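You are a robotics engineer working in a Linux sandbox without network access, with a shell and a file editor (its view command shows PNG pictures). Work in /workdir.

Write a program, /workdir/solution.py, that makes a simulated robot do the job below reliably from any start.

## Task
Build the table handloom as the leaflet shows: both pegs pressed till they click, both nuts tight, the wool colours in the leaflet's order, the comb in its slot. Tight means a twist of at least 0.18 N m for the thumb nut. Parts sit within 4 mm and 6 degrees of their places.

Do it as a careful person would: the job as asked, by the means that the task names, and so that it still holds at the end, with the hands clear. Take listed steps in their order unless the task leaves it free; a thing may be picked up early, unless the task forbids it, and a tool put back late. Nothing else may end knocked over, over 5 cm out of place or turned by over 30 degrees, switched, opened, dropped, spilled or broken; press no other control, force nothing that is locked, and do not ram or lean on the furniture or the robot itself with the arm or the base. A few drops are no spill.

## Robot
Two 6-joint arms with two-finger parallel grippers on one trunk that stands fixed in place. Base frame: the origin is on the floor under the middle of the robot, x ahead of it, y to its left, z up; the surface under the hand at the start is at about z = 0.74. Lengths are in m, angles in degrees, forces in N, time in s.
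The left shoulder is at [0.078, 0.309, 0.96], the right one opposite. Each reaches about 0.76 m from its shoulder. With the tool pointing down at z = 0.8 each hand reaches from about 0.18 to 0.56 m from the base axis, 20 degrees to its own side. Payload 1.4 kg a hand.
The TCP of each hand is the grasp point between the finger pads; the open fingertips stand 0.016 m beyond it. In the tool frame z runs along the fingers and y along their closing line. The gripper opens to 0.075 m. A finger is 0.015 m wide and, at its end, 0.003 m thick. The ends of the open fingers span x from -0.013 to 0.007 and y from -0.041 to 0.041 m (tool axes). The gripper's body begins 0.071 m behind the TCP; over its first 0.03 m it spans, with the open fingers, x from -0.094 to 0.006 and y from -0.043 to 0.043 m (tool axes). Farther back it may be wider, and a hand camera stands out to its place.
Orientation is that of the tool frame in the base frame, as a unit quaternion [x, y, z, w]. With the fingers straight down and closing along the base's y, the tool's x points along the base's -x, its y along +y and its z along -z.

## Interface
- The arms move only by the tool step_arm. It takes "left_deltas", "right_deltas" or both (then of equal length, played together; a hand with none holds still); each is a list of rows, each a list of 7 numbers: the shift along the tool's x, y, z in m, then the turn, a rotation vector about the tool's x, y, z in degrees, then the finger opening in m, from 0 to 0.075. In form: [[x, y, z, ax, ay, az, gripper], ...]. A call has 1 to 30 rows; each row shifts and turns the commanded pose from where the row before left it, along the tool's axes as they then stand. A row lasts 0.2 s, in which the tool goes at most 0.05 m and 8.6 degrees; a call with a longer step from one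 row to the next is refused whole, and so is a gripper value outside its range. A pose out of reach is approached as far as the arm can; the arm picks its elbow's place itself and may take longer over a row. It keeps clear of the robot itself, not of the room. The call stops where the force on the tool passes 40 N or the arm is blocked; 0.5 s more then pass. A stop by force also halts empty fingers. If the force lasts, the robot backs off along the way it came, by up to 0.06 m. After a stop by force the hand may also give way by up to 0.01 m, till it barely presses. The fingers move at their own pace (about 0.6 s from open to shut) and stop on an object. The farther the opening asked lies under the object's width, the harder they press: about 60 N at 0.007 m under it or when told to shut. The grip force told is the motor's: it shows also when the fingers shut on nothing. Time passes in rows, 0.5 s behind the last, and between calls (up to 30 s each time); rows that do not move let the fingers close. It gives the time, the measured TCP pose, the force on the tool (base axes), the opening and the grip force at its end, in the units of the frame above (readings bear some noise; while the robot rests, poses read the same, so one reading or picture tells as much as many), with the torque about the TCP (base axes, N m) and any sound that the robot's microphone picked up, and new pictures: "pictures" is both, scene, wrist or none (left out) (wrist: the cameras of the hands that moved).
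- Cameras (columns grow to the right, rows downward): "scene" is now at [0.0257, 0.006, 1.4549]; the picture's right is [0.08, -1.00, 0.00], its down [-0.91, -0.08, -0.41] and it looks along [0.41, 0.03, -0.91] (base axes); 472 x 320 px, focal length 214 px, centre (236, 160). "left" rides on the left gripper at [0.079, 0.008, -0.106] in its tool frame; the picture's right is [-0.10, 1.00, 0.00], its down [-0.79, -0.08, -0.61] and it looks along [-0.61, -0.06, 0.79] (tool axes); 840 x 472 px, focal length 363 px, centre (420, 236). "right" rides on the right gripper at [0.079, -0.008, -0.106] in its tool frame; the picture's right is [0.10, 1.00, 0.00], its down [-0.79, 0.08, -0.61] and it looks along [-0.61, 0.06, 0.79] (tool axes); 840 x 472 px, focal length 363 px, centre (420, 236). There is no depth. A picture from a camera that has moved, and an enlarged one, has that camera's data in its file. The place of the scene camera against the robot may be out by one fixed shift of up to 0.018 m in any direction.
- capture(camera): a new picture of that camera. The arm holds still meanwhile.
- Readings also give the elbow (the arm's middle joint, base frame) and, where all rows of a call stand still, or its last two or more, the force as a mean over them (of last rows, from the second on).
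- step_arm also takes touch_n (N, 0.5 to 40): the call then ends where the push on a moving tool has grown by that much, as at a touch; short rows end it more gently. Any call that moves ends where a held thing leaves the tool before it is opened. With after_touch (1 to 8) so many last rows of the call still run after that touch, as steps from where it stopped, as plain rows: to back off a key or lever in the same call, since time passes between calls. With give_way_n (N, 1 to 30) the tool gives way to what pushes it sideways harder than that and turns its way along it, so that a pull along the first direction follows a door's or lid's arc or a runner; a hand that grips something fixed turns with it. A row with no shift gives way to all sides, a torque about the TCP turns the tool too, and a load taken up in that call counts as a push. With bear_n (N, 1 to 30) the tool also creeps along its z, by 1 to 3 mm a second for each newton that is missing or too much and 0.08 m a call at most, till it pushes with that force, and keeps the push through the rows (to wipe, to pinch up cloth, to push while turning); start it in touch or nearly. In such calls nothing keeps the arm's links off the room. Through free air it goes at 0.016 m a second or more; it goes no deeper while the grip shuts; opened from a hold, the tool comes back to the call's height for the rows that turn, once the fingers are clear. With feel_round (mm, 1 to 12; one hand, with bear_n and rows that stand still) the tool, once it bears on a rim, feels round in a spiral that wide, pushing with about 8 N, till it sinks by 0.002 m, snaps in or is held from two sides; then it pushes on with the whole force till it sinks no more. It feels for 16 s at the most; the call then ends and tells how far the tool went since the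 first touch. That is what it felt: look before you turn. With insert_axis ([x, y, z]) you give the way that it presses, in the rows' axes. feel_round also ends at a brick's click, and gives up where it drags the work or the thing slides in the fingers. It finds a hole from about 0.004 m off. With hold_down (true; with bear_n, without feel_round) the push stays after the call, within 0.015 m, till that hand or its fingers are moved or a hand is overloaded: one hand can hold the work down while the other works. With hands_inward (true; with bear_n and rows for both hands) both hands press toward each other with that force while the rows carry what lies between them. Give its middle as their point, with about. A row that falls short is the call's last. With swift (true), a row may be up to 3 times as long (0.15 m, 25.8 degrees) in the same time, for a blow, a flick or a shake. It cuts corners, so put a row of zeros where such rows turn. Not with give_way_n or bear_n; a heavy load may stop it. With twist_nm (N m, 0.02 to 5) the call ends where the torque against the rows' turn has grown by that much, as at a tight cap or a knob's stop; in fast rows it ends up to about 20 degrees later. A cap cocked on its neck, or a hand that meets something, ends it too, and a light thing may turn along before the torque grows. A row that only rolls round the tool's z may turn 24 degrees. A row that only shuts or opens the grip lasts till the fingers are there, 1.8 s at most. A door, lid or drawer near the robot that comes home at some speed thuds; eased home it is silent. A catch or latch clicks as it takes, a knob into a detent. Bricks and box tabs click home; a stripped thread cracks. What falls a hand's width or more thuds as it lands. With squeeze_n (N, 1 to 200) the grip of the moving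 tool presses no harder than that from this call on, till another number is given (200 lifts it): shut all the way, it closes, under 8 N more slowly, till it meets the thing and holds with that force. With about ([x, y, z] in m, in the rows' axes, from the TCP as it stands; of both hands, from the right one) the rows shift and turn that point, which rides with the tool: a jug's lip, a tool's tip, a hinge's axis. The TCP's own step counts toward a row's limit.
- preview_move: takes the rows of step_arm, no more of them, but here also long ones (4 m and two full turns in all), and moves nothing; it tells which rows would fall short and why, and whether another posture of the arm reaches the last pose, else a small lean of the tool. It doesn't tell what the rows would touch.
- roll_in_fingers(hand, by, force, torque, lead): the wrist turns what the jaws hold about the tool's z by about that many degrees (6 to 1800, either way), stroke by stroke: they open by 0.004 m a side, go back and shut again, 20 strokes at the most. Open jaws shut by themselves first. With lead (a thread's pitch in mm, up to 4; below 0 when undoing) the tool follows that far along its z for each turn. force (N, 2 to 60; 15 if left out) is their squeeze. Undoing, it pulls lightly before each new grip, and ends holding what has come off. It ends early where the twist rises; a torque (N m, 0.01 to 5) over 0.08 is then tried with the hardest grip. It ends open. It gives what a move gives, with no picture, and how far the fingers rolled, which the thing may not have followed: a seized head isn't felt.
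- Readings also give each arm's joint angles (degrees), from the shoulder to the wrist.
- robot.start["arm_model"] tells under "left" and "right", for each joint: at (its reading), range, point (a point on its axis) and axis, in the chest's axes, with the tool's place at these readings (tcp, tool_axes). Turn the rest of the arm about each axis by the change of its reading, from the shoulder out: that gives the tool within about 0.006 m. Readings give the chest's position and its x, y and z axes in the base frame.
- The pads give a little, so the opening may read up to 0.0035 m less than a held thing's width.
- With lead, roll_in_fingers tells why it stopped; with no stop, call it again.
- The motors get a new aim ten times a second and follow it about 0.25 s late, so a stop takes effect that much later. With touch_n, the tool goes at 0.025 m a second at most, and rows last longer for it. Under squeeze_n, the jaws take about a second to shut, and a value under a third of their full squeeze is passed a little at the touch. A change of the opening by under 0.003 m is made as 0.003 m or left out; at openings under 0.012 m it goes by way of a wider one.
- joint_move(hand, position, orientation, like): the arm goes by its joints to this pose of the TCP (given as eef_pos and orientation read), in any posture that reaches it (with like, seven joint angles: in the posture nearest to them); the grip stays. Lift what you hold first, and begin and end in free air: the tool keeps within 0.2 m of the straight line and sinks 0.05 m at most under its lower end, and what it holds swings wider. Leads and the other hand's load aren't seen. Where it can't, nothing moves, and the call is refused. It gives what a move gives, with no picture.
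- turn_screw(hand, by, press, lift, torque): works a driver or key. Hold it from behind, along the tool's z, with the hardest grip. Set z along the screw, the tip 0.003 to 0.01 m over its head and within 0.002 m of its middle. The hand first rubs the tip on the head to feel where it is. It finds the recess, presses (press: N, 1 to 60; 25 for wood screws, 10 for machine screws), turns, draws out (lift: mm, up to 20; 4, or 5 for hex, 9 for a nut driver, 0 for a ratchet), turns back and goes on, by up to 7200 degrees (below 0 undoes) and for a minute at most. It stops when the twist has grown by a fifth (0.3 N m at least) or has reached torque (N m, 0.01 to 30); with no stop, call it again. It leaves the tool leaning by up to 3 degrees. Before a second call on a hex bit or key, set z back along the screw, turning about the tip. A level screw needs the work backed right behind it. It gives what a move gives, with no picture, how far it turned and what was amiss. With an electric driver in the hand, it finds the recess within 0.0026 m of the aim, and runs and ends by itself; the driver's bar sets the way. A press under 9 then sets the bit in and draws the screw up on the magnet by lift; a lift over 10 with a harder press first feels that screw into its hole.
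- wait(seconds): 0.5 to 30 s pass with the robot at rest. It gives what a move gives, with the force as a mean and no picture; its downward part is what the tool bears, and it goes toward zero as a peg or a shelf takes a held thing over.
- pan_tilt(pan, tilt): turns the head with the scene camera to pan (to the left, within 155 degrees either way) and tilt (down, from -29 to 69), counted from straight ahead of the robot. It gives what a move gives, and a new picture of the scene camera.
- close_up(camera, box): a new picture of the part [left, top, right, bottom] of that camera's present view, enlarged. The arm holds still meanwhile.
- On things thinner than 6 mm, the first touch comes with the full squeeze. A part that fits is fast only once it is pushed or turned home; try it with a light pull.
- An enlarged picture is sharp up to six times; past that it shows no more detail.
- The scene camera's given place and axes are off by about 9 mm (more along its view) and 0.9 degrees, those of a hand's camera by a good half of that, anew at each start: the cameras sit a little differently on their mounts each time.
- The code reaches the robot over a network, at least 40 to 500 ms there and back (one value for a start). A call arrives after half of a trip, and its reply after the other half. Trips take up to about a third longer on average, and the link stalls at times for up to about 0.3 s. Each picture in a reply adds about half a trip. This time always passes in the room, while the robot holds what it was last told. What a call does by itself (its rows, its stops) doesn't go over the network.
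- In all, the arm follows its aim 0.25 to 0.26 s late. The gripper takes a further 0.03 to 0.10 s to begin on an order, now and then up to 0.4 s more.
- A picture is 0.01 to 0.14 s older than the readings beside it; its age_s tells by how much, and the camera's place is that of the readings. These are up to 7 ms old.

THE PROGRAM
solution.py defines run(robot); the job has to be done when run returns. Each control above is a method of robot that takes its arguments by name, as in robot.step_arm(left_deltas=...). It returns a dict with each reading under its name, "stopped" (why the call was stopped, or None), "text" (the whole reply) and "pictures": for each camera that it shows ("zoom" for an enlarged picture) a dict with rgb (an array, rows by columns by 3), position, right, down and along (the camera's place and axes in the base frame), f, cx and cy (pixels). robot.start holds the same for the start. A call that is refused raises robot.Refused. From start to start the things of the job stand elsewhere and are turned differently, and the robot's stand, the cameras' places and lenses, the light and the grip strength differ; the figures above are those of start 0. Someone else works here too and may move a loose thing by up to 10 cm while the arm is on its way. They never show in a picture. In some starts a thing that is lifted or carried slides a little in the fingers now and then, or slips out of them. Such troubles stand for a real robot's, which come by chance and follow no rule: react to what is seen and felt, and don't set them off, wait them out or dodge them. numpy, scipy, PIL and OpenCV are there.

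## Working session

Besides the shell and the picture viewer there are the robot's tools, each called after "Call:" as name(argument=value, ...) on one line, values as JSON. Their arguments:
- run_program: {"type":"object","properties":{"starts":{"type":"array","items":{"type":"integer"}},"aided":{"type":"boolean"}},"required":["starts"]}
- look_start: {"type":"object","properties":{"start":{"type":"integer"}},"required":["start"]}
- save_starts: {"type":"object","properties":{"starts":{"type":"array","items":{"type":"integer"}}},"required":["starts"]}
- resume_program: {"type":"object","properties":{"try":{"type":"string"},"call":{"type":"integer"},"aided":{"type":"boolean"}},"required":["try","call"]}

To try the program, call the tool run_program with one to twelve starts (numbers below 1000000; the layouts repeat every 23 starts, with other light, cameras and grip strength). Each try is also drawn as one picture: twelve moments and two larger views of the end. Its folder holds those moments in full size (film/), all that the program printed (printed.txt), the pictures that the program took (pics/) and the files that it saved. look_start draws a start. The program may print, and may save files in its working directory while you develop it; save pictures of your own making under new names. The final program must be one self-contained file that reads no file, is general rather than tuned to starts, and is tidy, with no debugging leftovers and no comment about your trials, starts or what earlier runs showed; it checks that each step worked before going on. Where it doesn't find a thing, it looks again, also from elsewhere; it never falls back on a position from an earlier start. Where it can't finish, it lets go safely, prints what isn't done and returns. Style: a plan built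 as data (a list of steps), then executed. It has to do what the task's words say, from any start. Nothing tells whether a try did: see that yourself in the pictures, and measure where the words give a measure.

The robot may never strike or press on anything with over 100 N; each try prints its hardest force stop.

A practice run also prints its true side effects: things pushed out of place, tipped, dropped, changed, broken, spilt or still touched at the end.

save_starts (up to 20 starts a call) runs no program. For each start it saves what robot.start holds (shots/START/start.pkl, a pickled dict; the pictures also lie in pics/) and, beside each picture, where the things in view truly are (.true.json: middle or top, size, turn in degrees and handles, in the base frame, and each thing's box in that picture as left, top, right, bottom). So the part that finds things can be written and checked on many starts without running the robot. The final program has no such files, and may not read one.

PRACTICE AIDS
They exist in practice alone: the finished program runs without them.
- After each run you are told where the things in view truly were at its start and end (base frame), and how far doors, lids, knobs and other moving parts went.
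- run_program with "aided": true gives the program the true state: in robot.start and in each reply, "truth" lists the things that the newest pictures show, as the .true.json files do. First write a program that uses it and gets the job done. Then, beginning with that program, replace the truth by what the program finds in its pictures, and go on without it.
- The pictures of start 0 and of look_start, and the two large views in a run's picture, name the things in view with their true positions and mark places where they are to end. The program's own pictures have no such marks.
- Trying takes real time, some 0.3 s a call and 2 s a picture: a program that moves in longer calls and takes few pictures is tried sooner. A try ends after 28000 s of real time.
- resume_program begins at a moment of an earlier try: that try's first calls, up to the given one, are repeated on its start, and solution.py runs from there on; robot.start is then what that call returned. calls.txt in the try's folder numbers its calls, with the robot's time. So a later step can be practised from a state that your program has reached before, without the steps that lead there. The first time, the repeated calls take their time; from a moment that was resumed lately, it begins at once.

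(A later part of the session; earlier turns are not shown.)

```bash
cd /workdir; ls; ls src dev runs; wc -l src/*.py; cat src/10_math.py src/20_shapes.py
```

```text
dev
mont.py
pics
runs
shots
solution.py
src
start0
v
dev:
_all.py
cams.pkl
e1.py
e2.py
e3.py
e4.py
err.pkl
fit.py
geo.pkl
geo.py
kin.py
lib.py
m1.py
m2.py
m3.py
m4.py
m5.py
m6.py
m7.py
m8.py
mot0.py
vis.py

runs:
002_start1
003_start0
004_start0
005_start0
006_start0
007_start0
007_start2

src:
10_math.py
20_shapes.py
30_vision.py
40_arm.py
   97 src/10_math.py
  222 src/20_shapes.py
  186 src/30_vision.py
  201 src/40_arm.py
  706 total
"""Builds the table handloom.

The arms read their own pose only roughly, so every part is found, measured in the fingers and
steered home by fitting its edges to pictures. The work is a list of steps (PLAN) that run() carries out.
"""
import itertools

import cv2
import numpy as np
from scipy.spatial import ConvexHull
from scipy.spatial.transform import Rotation

TABLE = .74          # height of the table top; all poses are told in a frame that has it level there
TRAY = .006          # height of a tray's floor over the table
UP = np.array([0., 0., 1.])


class Trouble(Exception):
    """A step did not come out as it should."""


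class Slipped(Trouble):
    """The part has left the fingers."""


# ---------------------------------------------------------------- poses

def unit(v):
    v = np.asarray(v, float)
    return v / np.maximum(np.linalg.norm(v, axis=-1, keepdims=True), 1e-12)


def skew(v):
    return np.array([[0, -v[2], v[1]], [v[2], 0, -v[0]], [-v[1], v[0], 0]])


def rot(v):
    return cv2.Rodrigues(np.array(v, float))[0]


def rotvec(R):
    return Rotation.from_matrix(R).as_rotvec()


def pose(R=np.eye(3), p=(0, 0, 0)):
    T = np.eye(4)
    T[:3, :3], T[:3, 3] = R, p
    return T


def shift(x=0., y=0., z=0.):
    return pose(p=(x, y, z))


def turn(axis, degrees):
    return pose(rot(np.eye(3)['xyz'.index(axis)] * np.radians(degrees)))


def inv(T):
    return pose(T[:3, :3].T, -T[:3, :3].T @ T[:3, 3])


def apply(T, P):
    return np.asarray(P, float) @ T[:3, :3].T + T[:3, 3]


def nudge(T, e, pivot=None):
    """T shifted by e[:3] and turned by e[3:] about the pivot (its own origin if none), in the outer axes."""
    R, pivot = rot(e[3:]), T[:3, 3] if pivot is None else pivot
    return pose(R @ T[:3, :3], pivot + R @ (T[:3, 3] - pivot) + e[:3])


def gap(A, B):
    """The nudge that takes pose A to pose B."""
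    return np.r_[B[:3, 3] - A[:3, 3], rotvec(B[:3, :3] @ A[:3, :3].T)]


def norm(v):
    return float(np.linalg.norm(v))


def angle(a, b):
    return float(np.degrees(np.arccos(np.clip(unit(a) @ unit(b), -1, 1))))


def between(A, B, step, degrees):
    """Poses on the straight way from A (left out) to B."""
    e = gap(A, B)
    n = int(max(1, np.ceil(norm(e[:3]) / step), np.ceil(np.degrees(norm(e[3:])) / degrees)))
    return [nudge(A, e * (i + 1) / n) for i in range(n)]


def hand_pose(yaw, pitch, p):
    """Fingers pointing down at p, then pitched forward and yawed."""
    return shift(*p) @ turn('z', yaw) @ turn('y', 180 - pitch)


# ---------------------------------------------------------------- shapes

def corners(x, y, z):
    return list(itertools.product(x, y, z))


class Shape:
    """A rigid thing as edge samples (to find it in pictures) and convex solids (for what it hides or hits)."""

    def __init__(self, step=.003):
        self.step, self.cones, self.solids = step, [], []
        self.edges, self.skin = np.zeros((0, 12)), np.zeros((0, 3))

    def line(self, a, b, n1, n2):
        """An edge from a to b between faces with these normals."""
        a, b = np.array(a, float), np.array(b, float)
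        steps = norm(b - a) / self.step
        n = int(np.clip(steps, 1, 10 + steps / 3))
        P = a + (b - a) * ((np.arange(n) + .5) / n)[:, None]
        self.edges = np.vstack([self.edges, np.c_[P, np.tile(np.r_[unit(b - a), n1, n2], (n, 1))]])
        return self

    def solid(self, points, edges=True):
        points = np.array(points, float)
        hull = ConvexHull(points)
        planes, skin = hull.equations, [self.skin, points[hull.vertices]]
        self.solids.append(np.unique(planes.round(6), axis=0))
        for i, triangle in enumerate(hull.simplices):
            for k, j in enumerate(hull.neighbors[i]):
                if j > i and planes[i, :3] @ planes[j, :3] < .99:
                    a, b = points[np.delete(triangle, k)]
                    skin.append(np.linspace(a, b, int(norm(b - a) / .012) + 2)[1:-1])
                    if edges:
                        self.line(a, b, planes[i, :3], planes[j, :3])
        self.skin = np.vstack(skin)
        self.middle = (self.skin.min(0) + self.skin.max(0)) / 2
        self.radius = np.linalg.norm(self.skin - self.middle, axis=1).max()
        counts = [len(s) for s in self.solids]
        self.planes, self.first = np.vstack(self.solids), np.cumsum([0] + counts[:-1])
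        return self

    def box(self, x, y, z, edges=True):
        return self.solid(corners(x, y, z), edges)

    def ring(self, T, r, z, side, face):
        n = int(np.clip(9 * r / self.step, 12, 40))
        a = (np.arange(n) + .5) * 2 * np.pi / n
        out, R = np.c_[np.cos(a), np.sin(a), 0 * a], T[:3, :3].T
        normals = [(out * m[0] + UP * m[1]) @ R for m in (side, face)]
        self.edges = np.vstack([self.edges, np.c_[apply(T, out * r + UP * z), np.cross(UP, out) @ R, *normals]])

    def lathe(self, profile, T=np.eye(4), bore=0.):
        """A turned body; the profile lists (radius, height) from the foot up."""
        profile = np.array(profile, float)
        normals = [(0, -1)] + [(b, -a) for a, b in unit(np.diff(profile, axis=0))] + [(0, 1)]
        for i, (r, z) in enumerate(profile):
            if np.dot(normals[i], normals[i + 1]) < .6:
                self.ring(T, r, z, normals[i], normals[i + 1])
            if i and z > profile[i - 1, 1] + 1e-5:
                self.cones.append((T, *profile[i - 1], r, z))
                around = np.arange(10) * np.pi / 5
                rims = [(q * np.cos(b), q * np.sin(b), h) for q, h in profile[i - 1:i + 1] for b in around]
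                self.solid(apply(T, rims), False)
        if bore:
            self.ring(T, bore, profile[-1, 1], (0, 1), (0, 1))
        return self

    def pocket(self, x, y, z):
        c = [(x[0], y[0], z), (x[1], y[0], z), (x[1], y[1], z), (x[0], y[1], z)]
        for i in range(4):
            self.line(c[i - 1], c[i], UP, UP)
        return self

    def distance(self, P):
        """How far the points are outside the shape, at least."""
        heights = P @ self.planes[:, :3].T + self.planes[:, 3]
        return np.maximum.reduceat(heights, self.first, axis=1).min(1)

    def hides(self, P, eye, margin):
        """Which of the points the shape, grown by the margin, hides from the eye."""
        hidden = np.zeros(len(P), bool)
        near = np.linalg.norm(np.cross(unit(eye - P), self.middle - P), axis=1) < self.radius + 2 * abs(margin)
        if near.any():
            P = P[near]
            rate = (eye - P) @ self.planes[:, :3].T
            t = (margin - P @ self.planes[:, :3].T - self.planes[:, 3]) / np.where(rate == 0, 1e-12, rate)
            enter = np.maximum.reduceat(np.where(rate < 0, t, 0), self.first, axis=1)
            leave = np.minimum.reduceat(np.where(rate >= 0, t, 1), self.first, axis=1)
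            hidden[near] = (np.maximum(enter, 0) < np.minimum(leave, 1)).any(1)
        return hidden

    def outline(self, eye):
        """Points, directions and weights of the edges that an eye at this place sees."""
        E = self.edges
        sight = unit(eye - E[:, :3])
        a, b = (sight * E[:, 6:9]).sum(1), (sight * E[:, 9:12]).sum(1)
        keep = np.maximum(a, b) > .1
        P, D, W = [E[keep, :3]], [E[keep, 3:6]], [np.where(np.minimum(a, b) < 0, 1, .7)[keep]]
        for T, r0, z0, r1, z1 in self.cones:
            e = apply(inv(T), eye)
            c = (r0 + (r1 - r0) / (z1 - z0) * (e[2] - z0)) / max(np.hypot(e[0], e[1]), 1e-9)
            if abs(c) < .98:
                n = int(np.clip((z1 - z0) / self.step * 1.3, 1, 12))
                for side in np.arctan2(e[1], e[0]) + np.arccos(c) * np.array([-1, 1]):
                    p0, p1 = apply(T, [(r * np.cos(side), r * np.sin(side), z) for r, z in ((r0, z0), (r1, z1))])
                    P.append(p0 + (p1 - p0) * ((np.arange(n) + .5) / n)[:, None])
                    D.append(np.tile(unit(p1 - p0), (n, 1)))
                    W.append(np.ones(n))
        P, D, W = np.vstack(P), np.vstack(D), np.concatenate(W)
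        seen = ~self.hides(P, eye, -.0003) if self.solids else np.ones(len(P), bool)
        return P[seen], D[seen], W[seen]


def clearance(a, A, b, B):
    """About how far shape a at pose A is from shape b at pose B (below zero: they overlap)."""
    T = inv(B) @ A
    apart = norm(apply(T, a.middle) - b.middle) - a.radius - b.radius
    if apart > .03:
        return apart
    least = .03
    for one, other, U in ((a, b, T), (b, a, inv(T))):
        P = apply(U, one.skin)
        P = P[np.linalg.norm(P - other.middle, axis=1) < other.radius + .03]
        if len(P):
            least = min(least, other.distance(P).min())
    return least


# The loom's frame: origin under the middle of the base, x to the back, y to the left, z up.
DECK = .036                      # top of the base
FOOT = .006                      # floor of the mortises
POST = .1652                     # an upright's length without its stud
POST_X, POST_Y = .035, .11       # the mortises' middles
PEG_X, PEG_Y = -.060, .085       # the pins for the pegs
SLOT_X = -.062                   # the comb's slot
SEATS = .0487 + .044 * np.arange(3)   # floors of an upright's hooks, over its foot
SEAT_X = -.027                   # middle of a hook, from the middle of the upright
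RAIL = .014                      # the rail's thickness
PIN_Y = .027 * (2.5 - np.arange(6))   # the bobbins' pins, from left to right


def base_shape():
    s = Shape(.004).box((-.078, .078), (-.132, .132), (0, DECK))
    s.step = .002
    for k in (-1, 1):
        s.pocket(POST_X + np.array([-.0155, .0155]), k * POST_Y + np.array([-.0084, .0084]), DECK)
        s.lathe([(.0039, DECK), (.0039, .052), (.0031, .054)], shift(PEG_X, k * PEG_Y))
    return s.pocket(SLOT_X + np.array([-.0056, .0056]), (-.0232, .0232), DECK)


def upright_shape():
    y = (-.008, .008)
    s = Shape().solid(corners((-.015, .015), y, (.004, POST)) + corners((-.0135, .0135), (-.0065, .0065), (0,)))
    for z in SEATS:
        s.box((-.042, -.015), y, (z - .0073, z)).box((-.021, -.015), y, (z, z + .009))
        s.solid(corners((-.042, -.033), y, (z, z + .010)) + corners((-.042, -.0365), y, (z + .0135,)))
    return s.lathe([(.003, POST), (.003, .191)])


def rail_shape():
    s = Shape().box((-.0117, .0117), (-.099, .099), (0, RAIL))
    for k in (-1, 1):
        s.lathe([(.016, 0), (.016, RAIL)], shift(y=k * POST_Y), .0033)
    for y in PIN_Y:
        s.lathe([(.0029, RAIL), (.0029, .0385), (.002, .04)], shift(y=y))
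    return s


def rod_shape(r):
    a, reach = (np.arange(8) + .5) * np.pi / 4, r / np.cos(np.pi / 8)
    s = Shape().solid([(reach * np.cos(b), y, reach * np.sin(b)) for b in a for y in (-.1, .1)])
    for k in (-1, 1):
        s.lathe([(.005, .1), (.005, .1248)], turn('x', 90 * k))
    return s


def comb_shape():
    s = Shape(.002).box((-.0036, .0036), (-.0206, .0206), (0, .026)).box((-.0047, .0047), (-.022, .022), (.026, .036))
    return s.box((-.0086, .0086), (-.0086, .0086), (.036, .085))


SHAPES = {
    'base': base_shape(),
    'upright': upright_shape(),
    'rail': rail_shape(),
    'beam': rod_shape(.0115),
    'heddle': rod_shape(.008),
    'comb': comb_shape(),
    'nut': Shape(.002).lathe([(.008, 0), (.008, .0058), (.0146, .0058), (.0146, .018)], bore=.00325),
    'peg': Shape(.002).lathe([(.011, 0), (.011, .02), (.007, .028), (.007, .036), (.011, .042), (.011, .046), (.006, .0485)]),
    'bobbin': Shape(.002).lathe([(.0114, 0), (.0114, .0032), (.0109, .0032), (.0109, .0328), (.0114, .0328), (.0114, .036)],
                                bore=.0034),
}


def finger_outline(width):
    """The edges of the fingers as the hand's own camera sees them, in the tool's frame."""
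    s = Shape(.002)
    eye = unit((.079, 0, -.106))
    for k in (-1, 1):
        V = np.array([(7.6, 1.9, 13), (7.7, 6.6, -13.9), (8.5, 24.6, -59), (5.5, 0, 15.4), (-7.8, -.2, 13.1), (-43.7, 1.1, -32.3)])
        V = (V / 1000 + (0, width / 2, 0)) * (1, k, 1)
        for a, b in ((0, 1), (1, 2), (3, 4), (4, 5), (0, 3)):
            s.line(V[a], V[b], eye, -eye)
    return s


def gripper_shape(width, camera):
    """The fingers and the gripper's body in the tool's frame; with the camera, also all that lies behind them."""
    s = Shape()
    sections = [((-.008, .007), .0025, .0155), ((-.030, .008), .007, -.014), ((-.070, .0085), .025, -.059), ((-.094, .0085), .029, -.071)]
    for k in (-1, 1):
        rims = [corners(x, (k * width / 2, k * (width / 2 + thick)), (z,)) for x, thick, z in sections]
        for a, b in zip(rims, rims[1:]):
            s.solid(a + b, False)
    s.box((-.094, .0085), (-.045, .045), (-.101, -.061), False)
    if camera:
        s.box((-.082, -.006), (-.038, .038), (-.21, -.101), False)
        s.box((-.01, .08), (-.012, .012), (-.135, -.108), False).box((.064, .108), (-.024, .024), (-.138, -.092), False)
    return s
```

```bash
cd /workdir; cat src/30_vision.py src/40_arm.py; cat dev/lib.py; cat dev/m2.py
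```

```text
# ---------------------------------------------------------------- pictures

class View:
    """One picture with its camera."""

    def __init__(self, picture):
        self.rgb = picture['rgb']
        axes = np.array([picture[k] for k in ('right', 'down', 'along')], float).T
        self.T = pose(Rotation.from_matrix(axes).as_matrix(), picture['position'])
        self.f, self.c = picture['f'], np.array([picture['cx'], picture['cy']]) - .5
        self.size = np.array(self.rgb.shape[1::-1])
        self.cache = {}

    def pixel(self, P):
        """Where points in the camera's frame show."""
        P = np.asarray(P)
        return self.c + self.f * P[..., :2] / np.maximum(P[..., 2:], .005)

    def inside(self, uv, border=3):
        return ((uv > border) & (uv < self.size - 1 - border)).all(-1)

    def tones(self, blur):
        """Brightness and two colour differences, the colours stressed so that shadows count for less."""
        if blur not in self.cache:
            mix = np.array([[1 / 3, 1 / 3, 1 / 3], [1.6, 0, -1.6], [-1.2, 2.4, -1.2]], np.float32)
            self.cache[blur] = cv2.transform(cv2.GaussianBlur(self.rgb.astype(np.float32), (0, 0), blur), mix)
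        return self.cache[blur]

    def slopes(self, blur):
        """Each pixel's edge as a vector with twice the edge's angle and a length of up to one."""
        if ('slopes', blur) not in self.cache:
            tones = self.tones(blur)
            light = cv2.GaussianBlur(tones[..., 0], (0, 0), 2 * blur) + 14
            gx, gy = (cv2.Sobel(tones, cv2.CV_32F, *d, ksize=3, scale=1 / 8) for d in ((1, 0), (0, 1)))
            xx, yy, xy = (np.einsum('ijk,ijk->ij', a, b) for a, b in ((gx, gx), (gy, gy), (gx, gy)))
            slope = np.sqrt(xx + yy + 1e-9)
            weight = 1 / (slope + light * np.float32(.05 / blur)) / slope
            self.cache['slopes', blur] = np.dstack([(xx - yy) * weight, 2 * xy * weight])
        return self.cache['slopes', blur]

    @staticmethod
    def sample(image, uv):
        flat = uv.reshape(-1, uv.shape[-2], 2).astype(np.float32)
        out = [cv2.remap(image, flat[i:i + 30000], None, cv2.INTER_LINEAR, borderMode=cv2.BORDER_REPLICATE)
               for i in range(0, len(flat), 30000)]
        return np.concatenate(out).reshape(*uv.shape[:-1], -1)

    def edge_scores(self, uv, normal, blur):
        """How well points lie on edges of the picture that have their normals: from -1 to 1."""
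        m, nx, ny = self.sample(self.slopes(blur), uv), normal[..., 0], normal[..., 1]
        return (m[..., 0] * (nx * nx - ny * ny) + m[..., 1] * 2 * nx * ny) * self.inside(uv)

    def find_edges(self, uv, normal, reach):
        """The way along each normal to the likeliest edge in the picture, and that edge's strength."""
        step = max(.5, reach / 12)
        s = np.arange(-int(reach / step) - 2, int(reach / step) + 3) * step
        along = normal[:, ::-1] * [1, -1]
        line = uv[:, None] + s[None, :, None] * normal[:, None]
        image = self.tones(.8 if reach < 9 else 1.5)
        profile = sum(self.sample(image, line + k * along[:, None]) for k in (-2, -1, 0, 1, 2)) / 5
        g = np.linalg.norm(profile[:, 2:] - profile[:, :-2], axis=2) / (2 * step) / (profile[..., :1].mean(1) + 14)
        s, mid, before, after = s[2:-2], g[:, 1:-1], g[:, :-2], g[:, 2:]
        merit = (mid >= before) * (mid > after) * mid / (mid + .06) * np.exp(-1.2 * (s / reach) ** 2)
        i, k = np.arange(len(uv)), merit.argmax(1)
        m, a, b = mid[i, k], before[i, k], after[i, k]
        offset = s[k] + step * np.clip(.5 * (b - a) / np.maximum(2 * m - a - b, 1e-9), -.5, .5)
        return offset, np.where(merit[i, k] > 0, m, 0)


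def image_normals(P, D):
    """Normals, in the picture, of edges through P along D (camera frame)."""
    d = D[..., :2] - P[..., :2] * D[..., 2:] / np.maximum(P[..., 2:], .005)
    return unit(d[..., ::-1] * [1, -1])


class Fit:
    """Finds the unknowns x, in units of their prior spread, at which shapes' edges meet the pictures' edges.

    sights lists (view, shape, group); the shapes of a group are expected to be off by about the same way.
    place(x) gives each sight's pose in its camera's frame.
    blockers(x) gives, for each sight, a list of (shape, pose in the camera's frame, margin) that may hide it.
    """

    def __init__(self, sights, place, size, blockers=None):
        self.sights, self.place, self.size, self.blockers = sights, place, size, blockers

    def edges(self, x, border=3):
        """For each sight, the edge points that should show."""
        out = []
        blockers = self.blockers(x) if self.blockers else [[]] * len(self.sights)
        for (view, shape, _), T, others in zip(self.sights, self.place(x), blockers):
            P, D, W = shape.outline(inv(T)[:3, 3])
            C = apply(T, P)
            keep = view.inside(view.pixel(C), border) & (C[:, 2] > .02)
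            for other, U, margin in others:
                if keep.any():
                    V = inv(U)
                    keep[keep] = ~other.hides(apply(V, C[keep]), V[:3, 3], margin)
            out.append((P[keep], D[keep], W[keep]))
        return out

    def project(self, x, edges):
        """For each sight: pixels, normals and how the pixels move with x."""
        poses = np.array(self.place(x))
        change = np.array([np.array(self.place(x + 1e-3 * e)) - poses for e in np.eye(self.size)])[:, :, :3] * 1e3
        out = []
        for i, ((view, _, _), T, (P, D, _)) in enumerate(zip(self.sights, poses, edges)):
            C = apply(T, P)
            C[:, 2] = np.maximum(C[:, 2], .005)
            dC = (change[:, i] @ np.c_[P, np.ones(len(P))].T).T
            J = view.f / C[:, 2, None, None] * (dC[:, :2] - (C[:, :2] / C[:, 2:])[..., None] * dC[:, 2:])
            out.append((view.pixel(C), image_normals(C, D @ T[:3, :3].T), J))
        return out

    def step(self, x, A, weight, d, scales, noise):
        dx = np.zeros(self.size)
        for scale in scales:
            k = weight / (1 + ((d - A @ dx) / scale) ** 2) ** 2 / noise ** 2
            H = A.T @ (A * k[:, None]) + np.eye(self.size)
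            dx = np.linalg.solve(H, A.T @ (k * d) - x)
        return x + dx, np.linalg.inv(H)

    def starts(self, count):
        """Places to begin from: group by group, the picture is searched for the shift that suits its edges best."""
        zero = np.zeros(self.size)
        found = self.project(zero, self.edges(zero, -15))
        groups = {}
        for (view, _, group), entry in zip(self.sights, found):
            groups.setdefault((group, view), []).append(entry)
        groups = [(view, *(np.concatenate(a) for a in zip(*entries))) for (_, view), entries in groups.items()]
        beams = [(0., zero, np.eye(self.size))]
        for view, uv, normal, J in groups:
            if len(uv) < 12:
                continue
            every = len(uv) // 200 + 1
            uv, normal, J = uv[::every], normal[::every], J[::every]
            grown = []
            for merit, x, cov in beams:
                M = J.mean(0)
                spread = M @ cov @ M.T + 4 * np.eye(2)
                span = min(3.5 * np.sqrt(np.linalg.eigvalsh(spread)[1]), 160)
                blur = 1.5 if span < 25 else 2.5 if span < 70 else 4.
                ticks = np.arange(-int(span / blur), int(span / blur) + 1) * blur
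                grid = np.stack(np.meshgrid(ticks, ticks), -1)
                score = view.edge_scores(uv + J @ x + grid[:, :, None], normal, blur).mean(-1)
                score = score - .012 * np.einsum('...i,ij,...j', grid, np.linalg.inv(spread), grid)
                score = score.astype(np.float32)
                peaks = np.argwhere(score >= cv2.dilate(score, np.ones((3, 3))))
                gain = cov @ M.T @ np.linalg.inv(spread)
                for i, j in sorted(peaks, key=lambda p: -score[tuple(p)])[:count]:
                    grown.append((merit + score[i, j] * min(1, len(uv) / 60), x + gain @ grid[i, j], cov - gain @ M @ cov))
            beams = sorted(grown, key=lambda b: -b[0])[:count]
        return [x for _, x, _ in beams]

    def refine(self, x, reaches=(12, 8, 5, 3, 2, 2)):
        """Returns x, its covariance and, for each sight, the number of edge points and the share that matched."""
        for turn_, reach in enumerate(reaches):
            if turn_ % 2 == 0:
                edges = self.edges(x)
            rows, weights, offsets, quality = [np.zeros((0, self.size))], [[]], [[]], []
            for (view, _, _), (_, _, W), (uv, normal, J) in zip(self.sights, edges, self.project(x, edges)):
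                if len(uv) < 3:
                    quality.append((0, 0.))
                    continue
                d, strength = view.find_edges(uv, normal, reach)
                rows.append(np.einsum('pi,pik->pk', normal, J))
                weights.append(W * strength / (strength + .03) * (strength > .008) * min(1, 60 / len(uv)))
                offsets.append(d)
                quality.append((len(uv), float(np.mean((np.abs(d) < 1.2) & (strength > .015)))))
            x, cov = self.step(x, np.vstack(rows), np.concatenate(weights), np.concatenate(offsets),
                               np.array([1, .6, .4, .3]) * reach, .5 + .15 * reach)
        return x, cov, quality

    def solve(self, count=3, enough=.8):
        best = None
        for start in self.starts(count):
            x, cov, quality = self.refine(start)
            weights = np.array([min(n, 80) for n, _ in quality]) + 1e-9
            merit = weights @ [share for _, share in quality] / weights.sum() - .001 * x @ x
            if best is None or merit > best[0]:
                best = merit, x, cov, quality
            if merit > enough:
                break
        return best[1:]


# ---------------------------------------------------------------- arms

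def spin(axis, a):
    """Rotation matrices about one axis for an array of angles."""
    return Rotation.from_rotvec(np.multiply.outer(a, np.eye(3)[axis])).as_matrix()


class Kinematics:
    """An arm's angles: swing, shoulder, elbow, wrist pitch, wrist yaw and roll."""

    AHEAD = np.array([[0, 0, 1], [0, 1, 0], [-1, 0, 0.]])   # the tool's axes with the hand level and pointing ahead

    def __init__(self, model, chest):
        point, axis = np.array(model['point']) + chest, np.array(model['axis'])
        tcp, tool = np.array(model['tcp']) + chest, np.array(model['tool_axes'])
        self.root = np.r_[point[0, :2], point[1, 2]]
        self.lead = norm(point[1] - self.root)
        self.upper, self.fore = norm(point[3] - point[1]), norm(point[4] - point[3])
        self.crook = np.radians(model['at'][3] - angle(point[3] - point[1], point[4] - point[3]))
        self.neck = norm(np.cross(point[5] - point[4], axis[5]))
        self.wrist = np.array([(point[6] - tcp) @ tool[0], 0, (point[5] - tcp) @ tool[2]])
        self.limits = np.radians(np.array(model['range'])[[0, 1, 3, 4, 5, 6]])
        self.limits[0] = np.sort(self.limits[0] * axis[0, 2])
        self.limits[4] -= np.pi / 2

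    def angles(self, T):
        """The angles for a stack of poses; not a number where a pose is out of reach."""
        T = np.asarray(T)
        W = T[..., :3, :3] @ self.wrist + T[..., :3, 3] - self.root
        swing = np.arctan2(W[..., 1], W[..., 0])
        R = spin(2, -swing) @ T[..., :3, :3] @ self.AHEAD.T
        dip, yaw = np.arctan2(-R[..., 2, 0], R[..., 0, 0]), np.arcsin(np.clip(R[..., 1, 0], -1, 1))
        roll = np.arctan2(-R[..., 1, 2], R[..., 1, 1])
        out = np.hypot(W[..., 0], W[..., 1]) - self.lead - self.neck * np.cos(dip)
        high = W[..., 2] + self.neck * np.sin(dip)
        c = (out ** 2 + high ** 2 - self.upper ** 2 - self.fore ** 2) / (2 * self.upper * self.fore)
        bend = np.arccos(np.where(np.abs(c) < 1, c, np.nan))
        shoulder = np.arctan2(out, high) - np.arctan2(self.fore * np.sin(bend), self.upper + self.fore * c)
        elbow = bend + self.crook
        return np.stack([swing, shoulder, elbow, dip + np.pi / 2 - shoulder - elbow, yaw, roll], -1)

    def chain(self, q):
        """The tool's pose, and a point on and the direction of each joint's axis."""
        S = rot(UP * q[0])
        ahead, side = S[:, 0], S[:, 1]
        lean = lambda a: ahead * np.sin(a) + UP * np.cos(a)
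        dip = q[1] + q[2] + q[3] - np.pi / 2
        shoulder = self.root + self.lead * ahead
        elbow = shoulder + self.upper * lean(q[1])
        neck = elbow + self.fore * lean(q[1] + q[2] - self.crook)
        wrist = neck + self.neck * lean(dip + np.pi / 2)
        R = S @ rot((0, dip, 0)) @ rot((0, 0, q[4])) @ rot((q[5], 0, 0)) @ self.AHEAD
        points = np.array([self.root, shoulder, elbow, neck, wrist, wrist])
        return pose(R, wrist - R @ self.wrist), points, np.array([UP, side, side, side, lean(dip), R[:, 2]])

    def strain(self, T):
        """How awkward poses are: nought well inside the joints' ranges, endless outside them."""
        q = self.angles(T)
        room = np.degrees(np.minimum(q - self.limits[:, 0], self.limits[:, 1] - q))
        room[..., 2] = np.minimum(room[..., 2], np.degrees(q[..., 2] - self.crook) - 20)
        cost = (np.clip(1 - room / (30, 25, 35, 16, 35, 25), 0, None) ** 2).sum(-1)
        return np.where((room > 4).all(-1), cost, np.inf)


class Arm:
    """One arm: its moves, and a running estimate of how far its hand truly is from its readings."""

    # spreads of the joints' offsets, of a shift and turn of the whole arm, and of the part that changes as it moves
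    SPREAD = np.r_[np.radians([1, 1.2, 1.5, 2.5, 2.5, 2.5]), [.009] * 3, np.radians([1] * 3), [.0035] * 3, np.radians([.7] * 3)]
    LIMB = Shape().box((-.04, .04), (-.04, .04), (-.13, .13), False)

    def __init__(self, robot, side):
        self.robot, self.side, self.sign = robot, side, 1 if side == 'left' else -1
        self.kin = Kinematics(robot.start['arm_model'][side], np.array(robot.start['chest position']))
        self.bias, self.cov = np.zeros(18), np.diag(self.SPREAD ** 2)
        self.read, self.held, self.shapes = None, None, {}
        self.note(robot.start)
        self.opening = min(self.width, .075)
        self.lens = View(robot.start['pictures'][side])
        self.mount = inv(self.read) @ self.lens.T
        self.home = hand_pose(0, 0, (.27, self.sign * .45, .95))

    # What the arm knows of itself

    def note(self, reply):
        if self.side + '_eef_pos' not in reply:
            return
        read = pose(Rotation.from_quat(reply[self.side + '_orientation']).as_matrix(), reply[self.side + '_eef_pos'])
        if self.read is not None:
            keep = self.kept(read)
            fade = np.r_[np.ones(12), np.full(6, keep)]
            self.bias = self.bias * fade
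            self.cov = self.cov * np.outer(fade, fade) + np.diag((1 - fade ** 2) * self.SPREAD ** 2)
        self.read, self.width = read, reply[self.side + '_gripper_width']
        self.force = np.array(reply[self.side + '_ft_force'])

    def kept(self, read):
        e = gap(self.read, read)
        return np.exp(-norm(e[:3]) / .15 - norm(e[3:]) / 1.)

    def basis(self, read):
        """How the hand's error at these readings follows from the bias."""
        q = self.kin.angles(read)
        _, points, axes = self.kin.chain(np.nan_to_num(q, nan=.5))
        joints = np.vstack([np.cross(axes, read[:3, 3] - points).T, axes.T])
        whole = np.eye(6)
        whole[:3, 3:] = -skew(read[:3, 3] - (.45, 0, .85))
        return np.hstack([joints, whole, np.eye(6)])

    @property
    def tool(self):
        """Where the hand is believed to be."""
        return nudge(self.read, self.basis(self.read) @ self.bias)

    def reading_for(self, T):
        read = T
        for _ in range(2):
            read = nudge(T, -self.basis(read) @ (self.bias * np.r_[np.ones(12), np.full(6, self.kept(read))]))
        return read

    def doubt(self):
        """A square root of the covariance of the hand's pose."""
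        B = self.basis(self.read)
        return np.linalg.cholesky(B @ self.cov @ B.T + np.diag([.0012 ** 2] * 3 + [.003 ** 2] * 3))

    def learn(self, root, x, cov):
        """Takes in that the hand was seen off by root @ x, with that covariance of x."""
        B = self.basis(self.read)
        self.cov[12:, 12:] += np.diag([.0012 ** 2] * 3 + [.003 ** 2] * 3)
        prior = root @ root.T
        gain = self.cov @ B.T @ np.linalg.inv(prior)
        self.bias = self.bias + gain @ root @ x
        self.cov = self.cov - gain @ (prior - root @ cov @ root.T) @ gain.T

    def strain(self, T):
        """How awkward true poses of the hand are."""
        error = self.basis(self.read) @ (self.bias * np.r_[np.ones(12), np.zeros(6)])
        read = np.array(T)
        read[..., :3, :3] = rot(-error[3:]) @ read[..., :3, :3]
        read[..., :3, 3] -= error[:3]
        return self.kin.strain(read)

    def gripper(self, width=None, camera=True):
        key = round(self.width if width is None else width, 3), camera
        if key not in self.shapes:
            self.shapes[key] = gripper_shape(*key)
        return self.shapes[key]

    def limbs(self, T):
        """Boxes round the upper arm, the forearm and the wrist."""
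        q = self.kin.angles(T)
        if np.isnan(q).any():
            return []
        _, p, axes = self.kin.chain(q)
        out = []
        for a, b in ((p[1], p[2]), (p[2], p[3])):
            z = unit(b - a)
            out.append((self.LIMB, pose(np.c_[np.cross(axes[1], z), axes[1], z], (a + b) / 2)))
        return out + [(self.JOINT, pose(p=p[3])), (self.JOINT, pose(p=p[4]))]

    JOINT = Shape().box((-.04, .04), (-.04, .04), (-.04, .04), False)

    # Moves

    def rows(self, reads, step=.035, degrees=7.):
        out, last = [], self.read
        for target in reads:
            for T in between(last, target, step, degrees):
                D = inv(last) @ T
                out.append([*D[:3, 3], *np.degrees(rotvec(D[:3, :3])), self.opening])
                last = T
        return [[float(v) for v in row] for row in out]

    def send(self, rows, **options):
        for i in range(0, len(rows), 30):
            reply = self.robot.step_arm(**{self.side + '_deltas': rows[i:i + 30]}, **options)
            self.note(reply)
            if reply['stopped']:
                break
        return reply

    def still(self, count=1):
        return [[0.] * 6 + [float(self.opening)]] * count

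    def follow(self, poses, step=.035, degrees=7., **options):
        """Moves the hand through these true poses."""
        return self.send(self.rows([self.reading_for(T) for T in poses], step, degrees), **options)

    def settle(self, T, within=.0008, tries=4):
        """Brings the hand to T, making up for what it trails behind its command."""
        for _ in range(tries):
            e = gap(self.tool, T)
            if norm(e[:3]) < within and norm(e[3:]) < within * 10:
                break
            self.follow([T], .01, 3.)

    def grip(self, opening, **options):
        self.opening = opening
        return self.send(self.still(), **options)


import glob, pickle, sys, time, os
_src=''.join(open(f).read() for f in sorted(glob.glob('/workdir/src/*.py')))
exec(compile(_src,'/workdir/dev/_all.py','exec')); open('/workdir/dev/_all.py','w').write(_src)
np.set_printoptions(precision=2,suppress=True,linewidth=170)
class Fake:
    def __init__(s,n): s.start=pickle.load(open(f'/workdir/shots/{n}/start.pkl','rb'))
import sys
for f in ('kin','vis','geo'): exec(open(f'/workdir/dev/{f}.py').read())
import pickle
np.set_printoptions(precision=2,suppress=True,linewidth=150)
def load(n): return View(pickle.load(open(f'runs/005_start0/{n}.pkl','rb'))[0])
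M=make(G)
LIE=np.array([[0,0,1],[1,0,0],[0,1,0.]])  # upright: z->X, x->Y, y->Z
def at(yaw,p,R=np.eye(3),o=(0,0,0)): return pose(Rz(yaw),p)@pose(R,o)
W={'base':at(-9,[.548,.055,.74]),
 'upright1':at(-7,[.537,.377,.754],LIE,(-.096,.013,0)),'upright2':at(-7,[.547,.465,.754],LIE,(-.096,.013,0)),
 'rail':at(-97,[.489,.286,.746]),'nut1':at(0,[.369,.496,.746]),'nut2':at(0,[.4187,.490,.746]),
 'comb':at(-7,[.371,.392,.755],np.array([[0,1,0],[0,0,-1],[-1,0,0.]]),(0,.0425,0)),
 'beam1':at(-91,[.501,-.165,.7575]),'heddle':at(-91,[.501,-.212,.754]),'beam2':at(-91,[.5,-.258,.7575]),
 'peg1':at(0,[.364,-.31,.746]),'peg2':at(0,[.363,-.37,.746])}
for i,p in enumerate([(.604,-.314),(.444,-.311),(.523,-.373),(.603,-.374),(.443,-.372),(.524,-.312)]): W[f'bobbin{i}']=at(0,[*p,.746])
kind=lambda n:n.rstrip('0123456789')
if __name__=='__main__':
  for n in sys.argv[1:]:
    v=load(n); draw(v,[(M[kind(k)],inv(v.T)@T) for k,T in W.items()],f'v/o_{n}.png')
```

```bash
cd /workdir; ls runs/004_start0 runs/005_start0 v | head -150; cat shots/0/pics/000_scene.true.json | head -c 4000; cat solution.py | head -60
```

```text
runs/004_start0:
calls.txt
film
film.png
pics
printed.txt
solution.py
w0.pkl
w0.png
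z0.pkl
z0.png
z1.pkl
z1.png
z2.pkl
z2.png
z3.pkl
z3.png
z4.pkl
z4.png
z5.pkl
z5.png

runs/005_start0:
calls.txt
film
film.png
l0.pkl
l0.png
l0z.pkl
l0z.png
l1.pkl
l1.png
l1z.pkl
l1z.png
l2.pkl
l2.png
l2z.pkl
l2z.png
l3.pkl
l3.png
l3z.pkl
l3z.png
l4.pkl
l4.png
l4z.pkl
l4z.png
l5.pkl
l5.png
l5z.pkl
l5z.png
l6.pkl
l6.png
l6z.pkl
l6z.png
pics
printed.txt
r0.pkl
r0.png
r0z.pkl
r0z.png
r1.pkl
r1.png
r1z.pkl
r1z.png
r2.pkl
r2.png
r2z.pkl
r2z.png
s0.pkl
s0.png
s1.pkl
s1.png
s2.pkl
s2.png
s3.pkl
s3.png
s4.pkl
s4.png
s5.pkl
s5.png
s6.pkl
s6.png
s7.pkl
s7.png
solution.py

v:
a.png
b.png
o_l0.png
o_l0z.png
o_l1.png
o_l1z.png
o_l2.png
o_l2z.png
o_l3z.png
o_l4z.png
o_l5.png
o_l5z.png
o_la.png
o_lb.png
o_lc.png
o_r0.png
o_r0z.png
o_r1z.png
o_r2.png
o_r2z.png
o_ra.png
o_s1.png
o_s2.png
o_s3.png
o_s4.png
o_s5.png
o_s6.png
o_s7.png
{"time_s": 0.0, "things": [{"name": "loom base", "centre": [0.548, 0.055, 0.767], "size": [0.264, 0.156, 0.054], "yaw": -99.0, "tilt": 0, "foot_top_z": [0.74, 0.794], "box": [197, 85, 272, 133]}, {"name": "warp beam", "centre": [0.501, -0.165, 0.757], "size": [0.252, 0.023, 0.023], "yaw": -1.0, "tilt": 0, "foot_top_z": [0.746, 0.769], "box": [288, 95, 296, 151]}, {"name": "red heddle rod", "centre": [0.501, -0.212, 0.754], "size": [0.252, 0.016, 0.016], "yaw": -1.0, "tilt": 0, "foot_top_z": [0.746, 0.762], "box": [301, 96, 307, 152]}, {"name": "warp beam", "centre": [0.5, -0.258, 0.757], "size": [0.252, 0.023, 0.023], "yaw": -1.0, "tilt": 0, "foot_top_z": [0.746, 0.769], "box": [312, 96, 322, 153]}, {"name": "loom upright", "centre": [0.547, 0.465, 0.754], "size": [0.016, 0.057, 0.192], "yaw": -93.0, "tilt": 90, "foot_top_z": [0.746, 0.762], "box": [118, 85, 147, 124]}, {"name": "loom upright", "centre": [0.537, 0.377, 0.754], "size": [0.016, 0.057, 0.192], "yaw":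 -93.0, "tilt": 90, "foot_top_z": [0.746, 0.762], "box": [140, 88, 167, 127]}, {"name": "bobbin rail", "centre": [0.489, 0.286, 0.766], "size": [0.252, 0.03, 0.04], "yaw": -7.0, "tilt": 0, "foot_top_z": [0.746, 0.786], "box": [162, 92, 188, 147]}, {"name": "red wool bobbin", "centre": [0.604, -0.314, 0.764], "size": [0.023, 0.023, 0.036], "yaw": -91.0, "tilt": 0, "foot_top_z": [0.746, 0.782], "box": [325, 95, 334, 106]}, {"name": "blue wool bobbin", "centre": [0.444, -0.311, 0.764], "size": [0.023, 0.023, 0.036], "yaw": -91.0, "tilt": 0, "foot_top_z": [0.746, 0.782], "box": [328, 130, 338, 141]}, {"name": "cream wool bobbin", "centre": [0.523, -0.373, 0.764], "size": [0.023, 0.023, 0.036], "yaw": -91.0, "tilt": 0, "foot_top_z": [0.746, 0.782], "box": [342, 113, 352, 124]}, {"name": "green wool bobbin", "centre": [0.603, -0.374, 0.764], "size": [0.023, 0.023, 0.036], "yaw": -91.0, "tilt": 0, "foot_top_z": [0.746, 0.782], "box": [340, 96, 350, 107]}, {"name": "yellow wool bobbin", "centre": [0.443, -0.372, 0.764], "size": [0.023, 0.023, 0.036], "yaw": -91.0, "tilt": 0, "foot_top_z": [0.746, 0.782], "box": [344, 132, 355, 142]}, {"name": "black wool bobbin", "centre": [0.524, -0.312, 0.764], "size": [0.023, 0.023, 0.036], "yaw": -91.0, "tilt": 0, "foot_top_z": [0.746, 0.782], "box": [326, 112, 336, 123]}, {"name": "small beating comb", "centre": [0.371, 0.392, 0.755], "size": [0.044, 0.018, 0.085], "yaw": 173.0, "tilt": 90, "foot_top_z": [0.746, 0.764], "box": [129, 135, 154, 148]}, {"name": "warping peg", "centre": [0.364, -0.31, 0.77], "size": [0.022, 0.022, 0.049], "yaw": -91.0, "tilt": 0, "foot_top_z": [0.746, 0.795], "box": [330, 149, 341, 160]}, {"name": "thumb nut", "centre": [0.369, 0.496, 0.755], "size": [0.029, 0.029, 0.018], "yaw": -97.0, "tilt": 0, "foot_top_z":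 [0.746, 0.764], "box": [109, 137, 119, 145]}]}import numpy as np
from scipy.spatial.transform import Rotation as Rot

def rot(v):
    v = np.asarray(v, float); a = np.sqrt(v @ v)
    if a < 1e-12: return np.eye(3)
    k = v / a
    K = np.array([[0, -k[2], k[1]], [k[2], 0, -k[0]], [-k[1], k[0], 0]])
    return np.eye(3) + np.sin(a) * K + (1 - np.cos(a)) * K @ K
def rotvec(R): return Rot.from_matrix(R).as_rotvec()
def Rx(d): return rot([np.radians(d), 0, 0])
def Ry(d): return rot([0, np.radians(d), 0])
def Rz(d): return rot([0, 0, np.radians(d)])
def pose(R=np.eye(3), p=(0, 0, 0)):
    T = np.eye(4); T[:3, :3] = R; T[:3, 3] = p; return T
def inv(T): return pose(T[:3, :3].T, -T[:3, :3].T @ T[:3, 3])
DOWN = np.diag([-1., 1., -1.])
def tool_R(yaw=0, pitch=0, lean=0):
    return Rz(yaw) @ Ry(-pitch) @ Rx(lean) @ DOWN
J = [0, 1, 3, 4, 5, 6]
class Chain:
    def __init__(s, m, chest):
        s.q0 = np.radians(np.array(m['at'])[J])
        s.lim = np.radians(np.array(m['range'])[J])
        s.pt = np.array(m['point'])[J] + chest
        s.ax = np.array(m['axis'])[J]; s.ax /= np.linalg.norm(s.ax, axis=1)[:, None]
        s.T0 = pose(Rot.from_matrix(np.array(m['tool_axes']).T).as_matrix(), np.array(m['tcp']) + chest)
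    def fk(s, q, full=False):
        R = np.eye(3); t = np.zeros(3); P = []; A = []
        for i in range(6):
            P.append(R @ s.pt[i] + t); A.append(R @ s.ax[i])
            r = rot(s.ax[i] * (q[i] - s.q0[i]))
            t = t + R @ (s.pt[i] - r @ s.pt[i]); R = R @ r
        T = pose(R, t) @ s.T0
        return (T, np.array(P), np.array(A)) if full else T
    def jac(s, q):
        T, P, A = s.fk(q, True)
        return T, np.vstack([np.cross(A, T[:3, 3] - P).T, A.T])
    def ik(s, T, q=None, it=40):
        q = s.q0.copy() if q is None else q.copy()
        W = np.array([1, 1, 1, .2, .2, .2])
        for _ in range(it):
            C, Jm = s.jac(q)
            e = np.r_[T[:3, 3] - C[:3, 3], rotvec(T[:3, :3] @ C[:3, :3].T)] * W
            if np.abs(e).max() < 2e-5: break
            Jm = Jm * W[:, None]
            d = np.linalg.solve(Jm.T @ Jm + 1e-5 * np.eye(6), Jm.T @ e)
            d *= min(1, .4 / np.abs(d).max())
            q = np.clip(q + d, s.lim[:, 0], s.lim[:, 1])
        return q, np.abs(e).max() < 5e-4
import pickle
from PIL import Image
np.set_printoptions(precision=4, suppress=True, linewidth=160)
def meas(r, h): return pose(Rot.from_quat(r[h + '_orientation']).as_matrix(), r[h + '_eef_pos'])
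def rows_to(A, B, g, step=.03, turn=6.):
    D = inv(A) @ B; rv = rotvec(D[:3, :3])
    n = int(max(1, np.ceil(np.linalg.norm(D[:3, 3]) / step), np.ceil(np.degrees(np.linalg.norm(rv)) / turn)))
    return [[*(rot(rv * i / n).T @ D[:3, 3] / n), *np.degrees(rv / n), g] for i in range(n)]
def diff(A, B): return np.r_[(B[:3, 3] - A[:3, 3]) * 1000, np.degrees(rotvec(B[:3, :3] @ A[:3, :3].T))].round(2)
def proj(p, X):
```

Call:
look_start(start=0)

```text
clock: 0.0
left_eef_pos: [0.2802, 0.4319, 0.9682]
left_orientation: [0.001, 1.0, 0.004, -0.002]
left_ft_force: [0.1, -0.3, 0.7]
left_torque: [-0.01, 0.01, 0.03]
left_gripper_width: 0.0751
left_grasp_force: 0.0
left_joint angles: [-26.3, 5.0, 0.0, 102.1, 72.9, 90.5, -26.3]
left_elbow: [0.0991, 0.3191, 1.2231]
right_eef_pos: [0.2385, -0.4918, 0.9683]
right_orientation: [0.003, 1.0, -0.006, 0.0]
right_ft_force: [-0.8, 0.0, 0.1]
right_torque: [-0.02, 0.0, -0.02]
right_gripper_width: 0.0751
right_grasp_force: 0.1
right_joint angles: [-40.4, 4.4, 0.0, 102.7, 72.5, 90.6, -40.2]
right_elbow: [0.0911, -0.3258, 1.2229]
chest position: [-0.0001, -0.0002, 0.96]
chest axes: [[1.0, -0.0004, 0.0], [0.0004, 1.0, 0.0], [0.0, 0.0, 1.0]]
head pan, tilt: [4.8, 66.0]
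pictures: runs/008_start0/pics/000_scene.png, runs/008_start0/pics/000_right.png, runs/008_start0/pics/000_left.png
```

```bash
cd /workdir; python mont.py v/a.png 2 1 runs/004_start0/z0.png runs/004_start0/z1.png runs/004_start0/z2.png runs/004_start0/z3.png runs/004_start0/z4.png runs/004_start0/z5.png; cat mont.py
```

```text
import sys
from PIL import Image
# usage: mont.py out cols scale files...
out, cols, scale = sys.argv[1], int(sys.argv[2]), float(sys.argv[3])
ims = [Image.open(f).convert('RGB') for f in sys.argv[4:]]
ims = [i.resize((int(i.width*scale), int(i.height*scale)), Image.LANCZOS) for i in ims]
w = max(i.width for i in ims); h = max(i.height for i in ims)
rows = (len(ims)+cols-1)//cols
M = Image.new('RGB', (w*cols, h*rows))
for k, i in enumerate(ims): M.paste(i, ((k%cols)*w, (k//cols)*h))
M.save(out)
```

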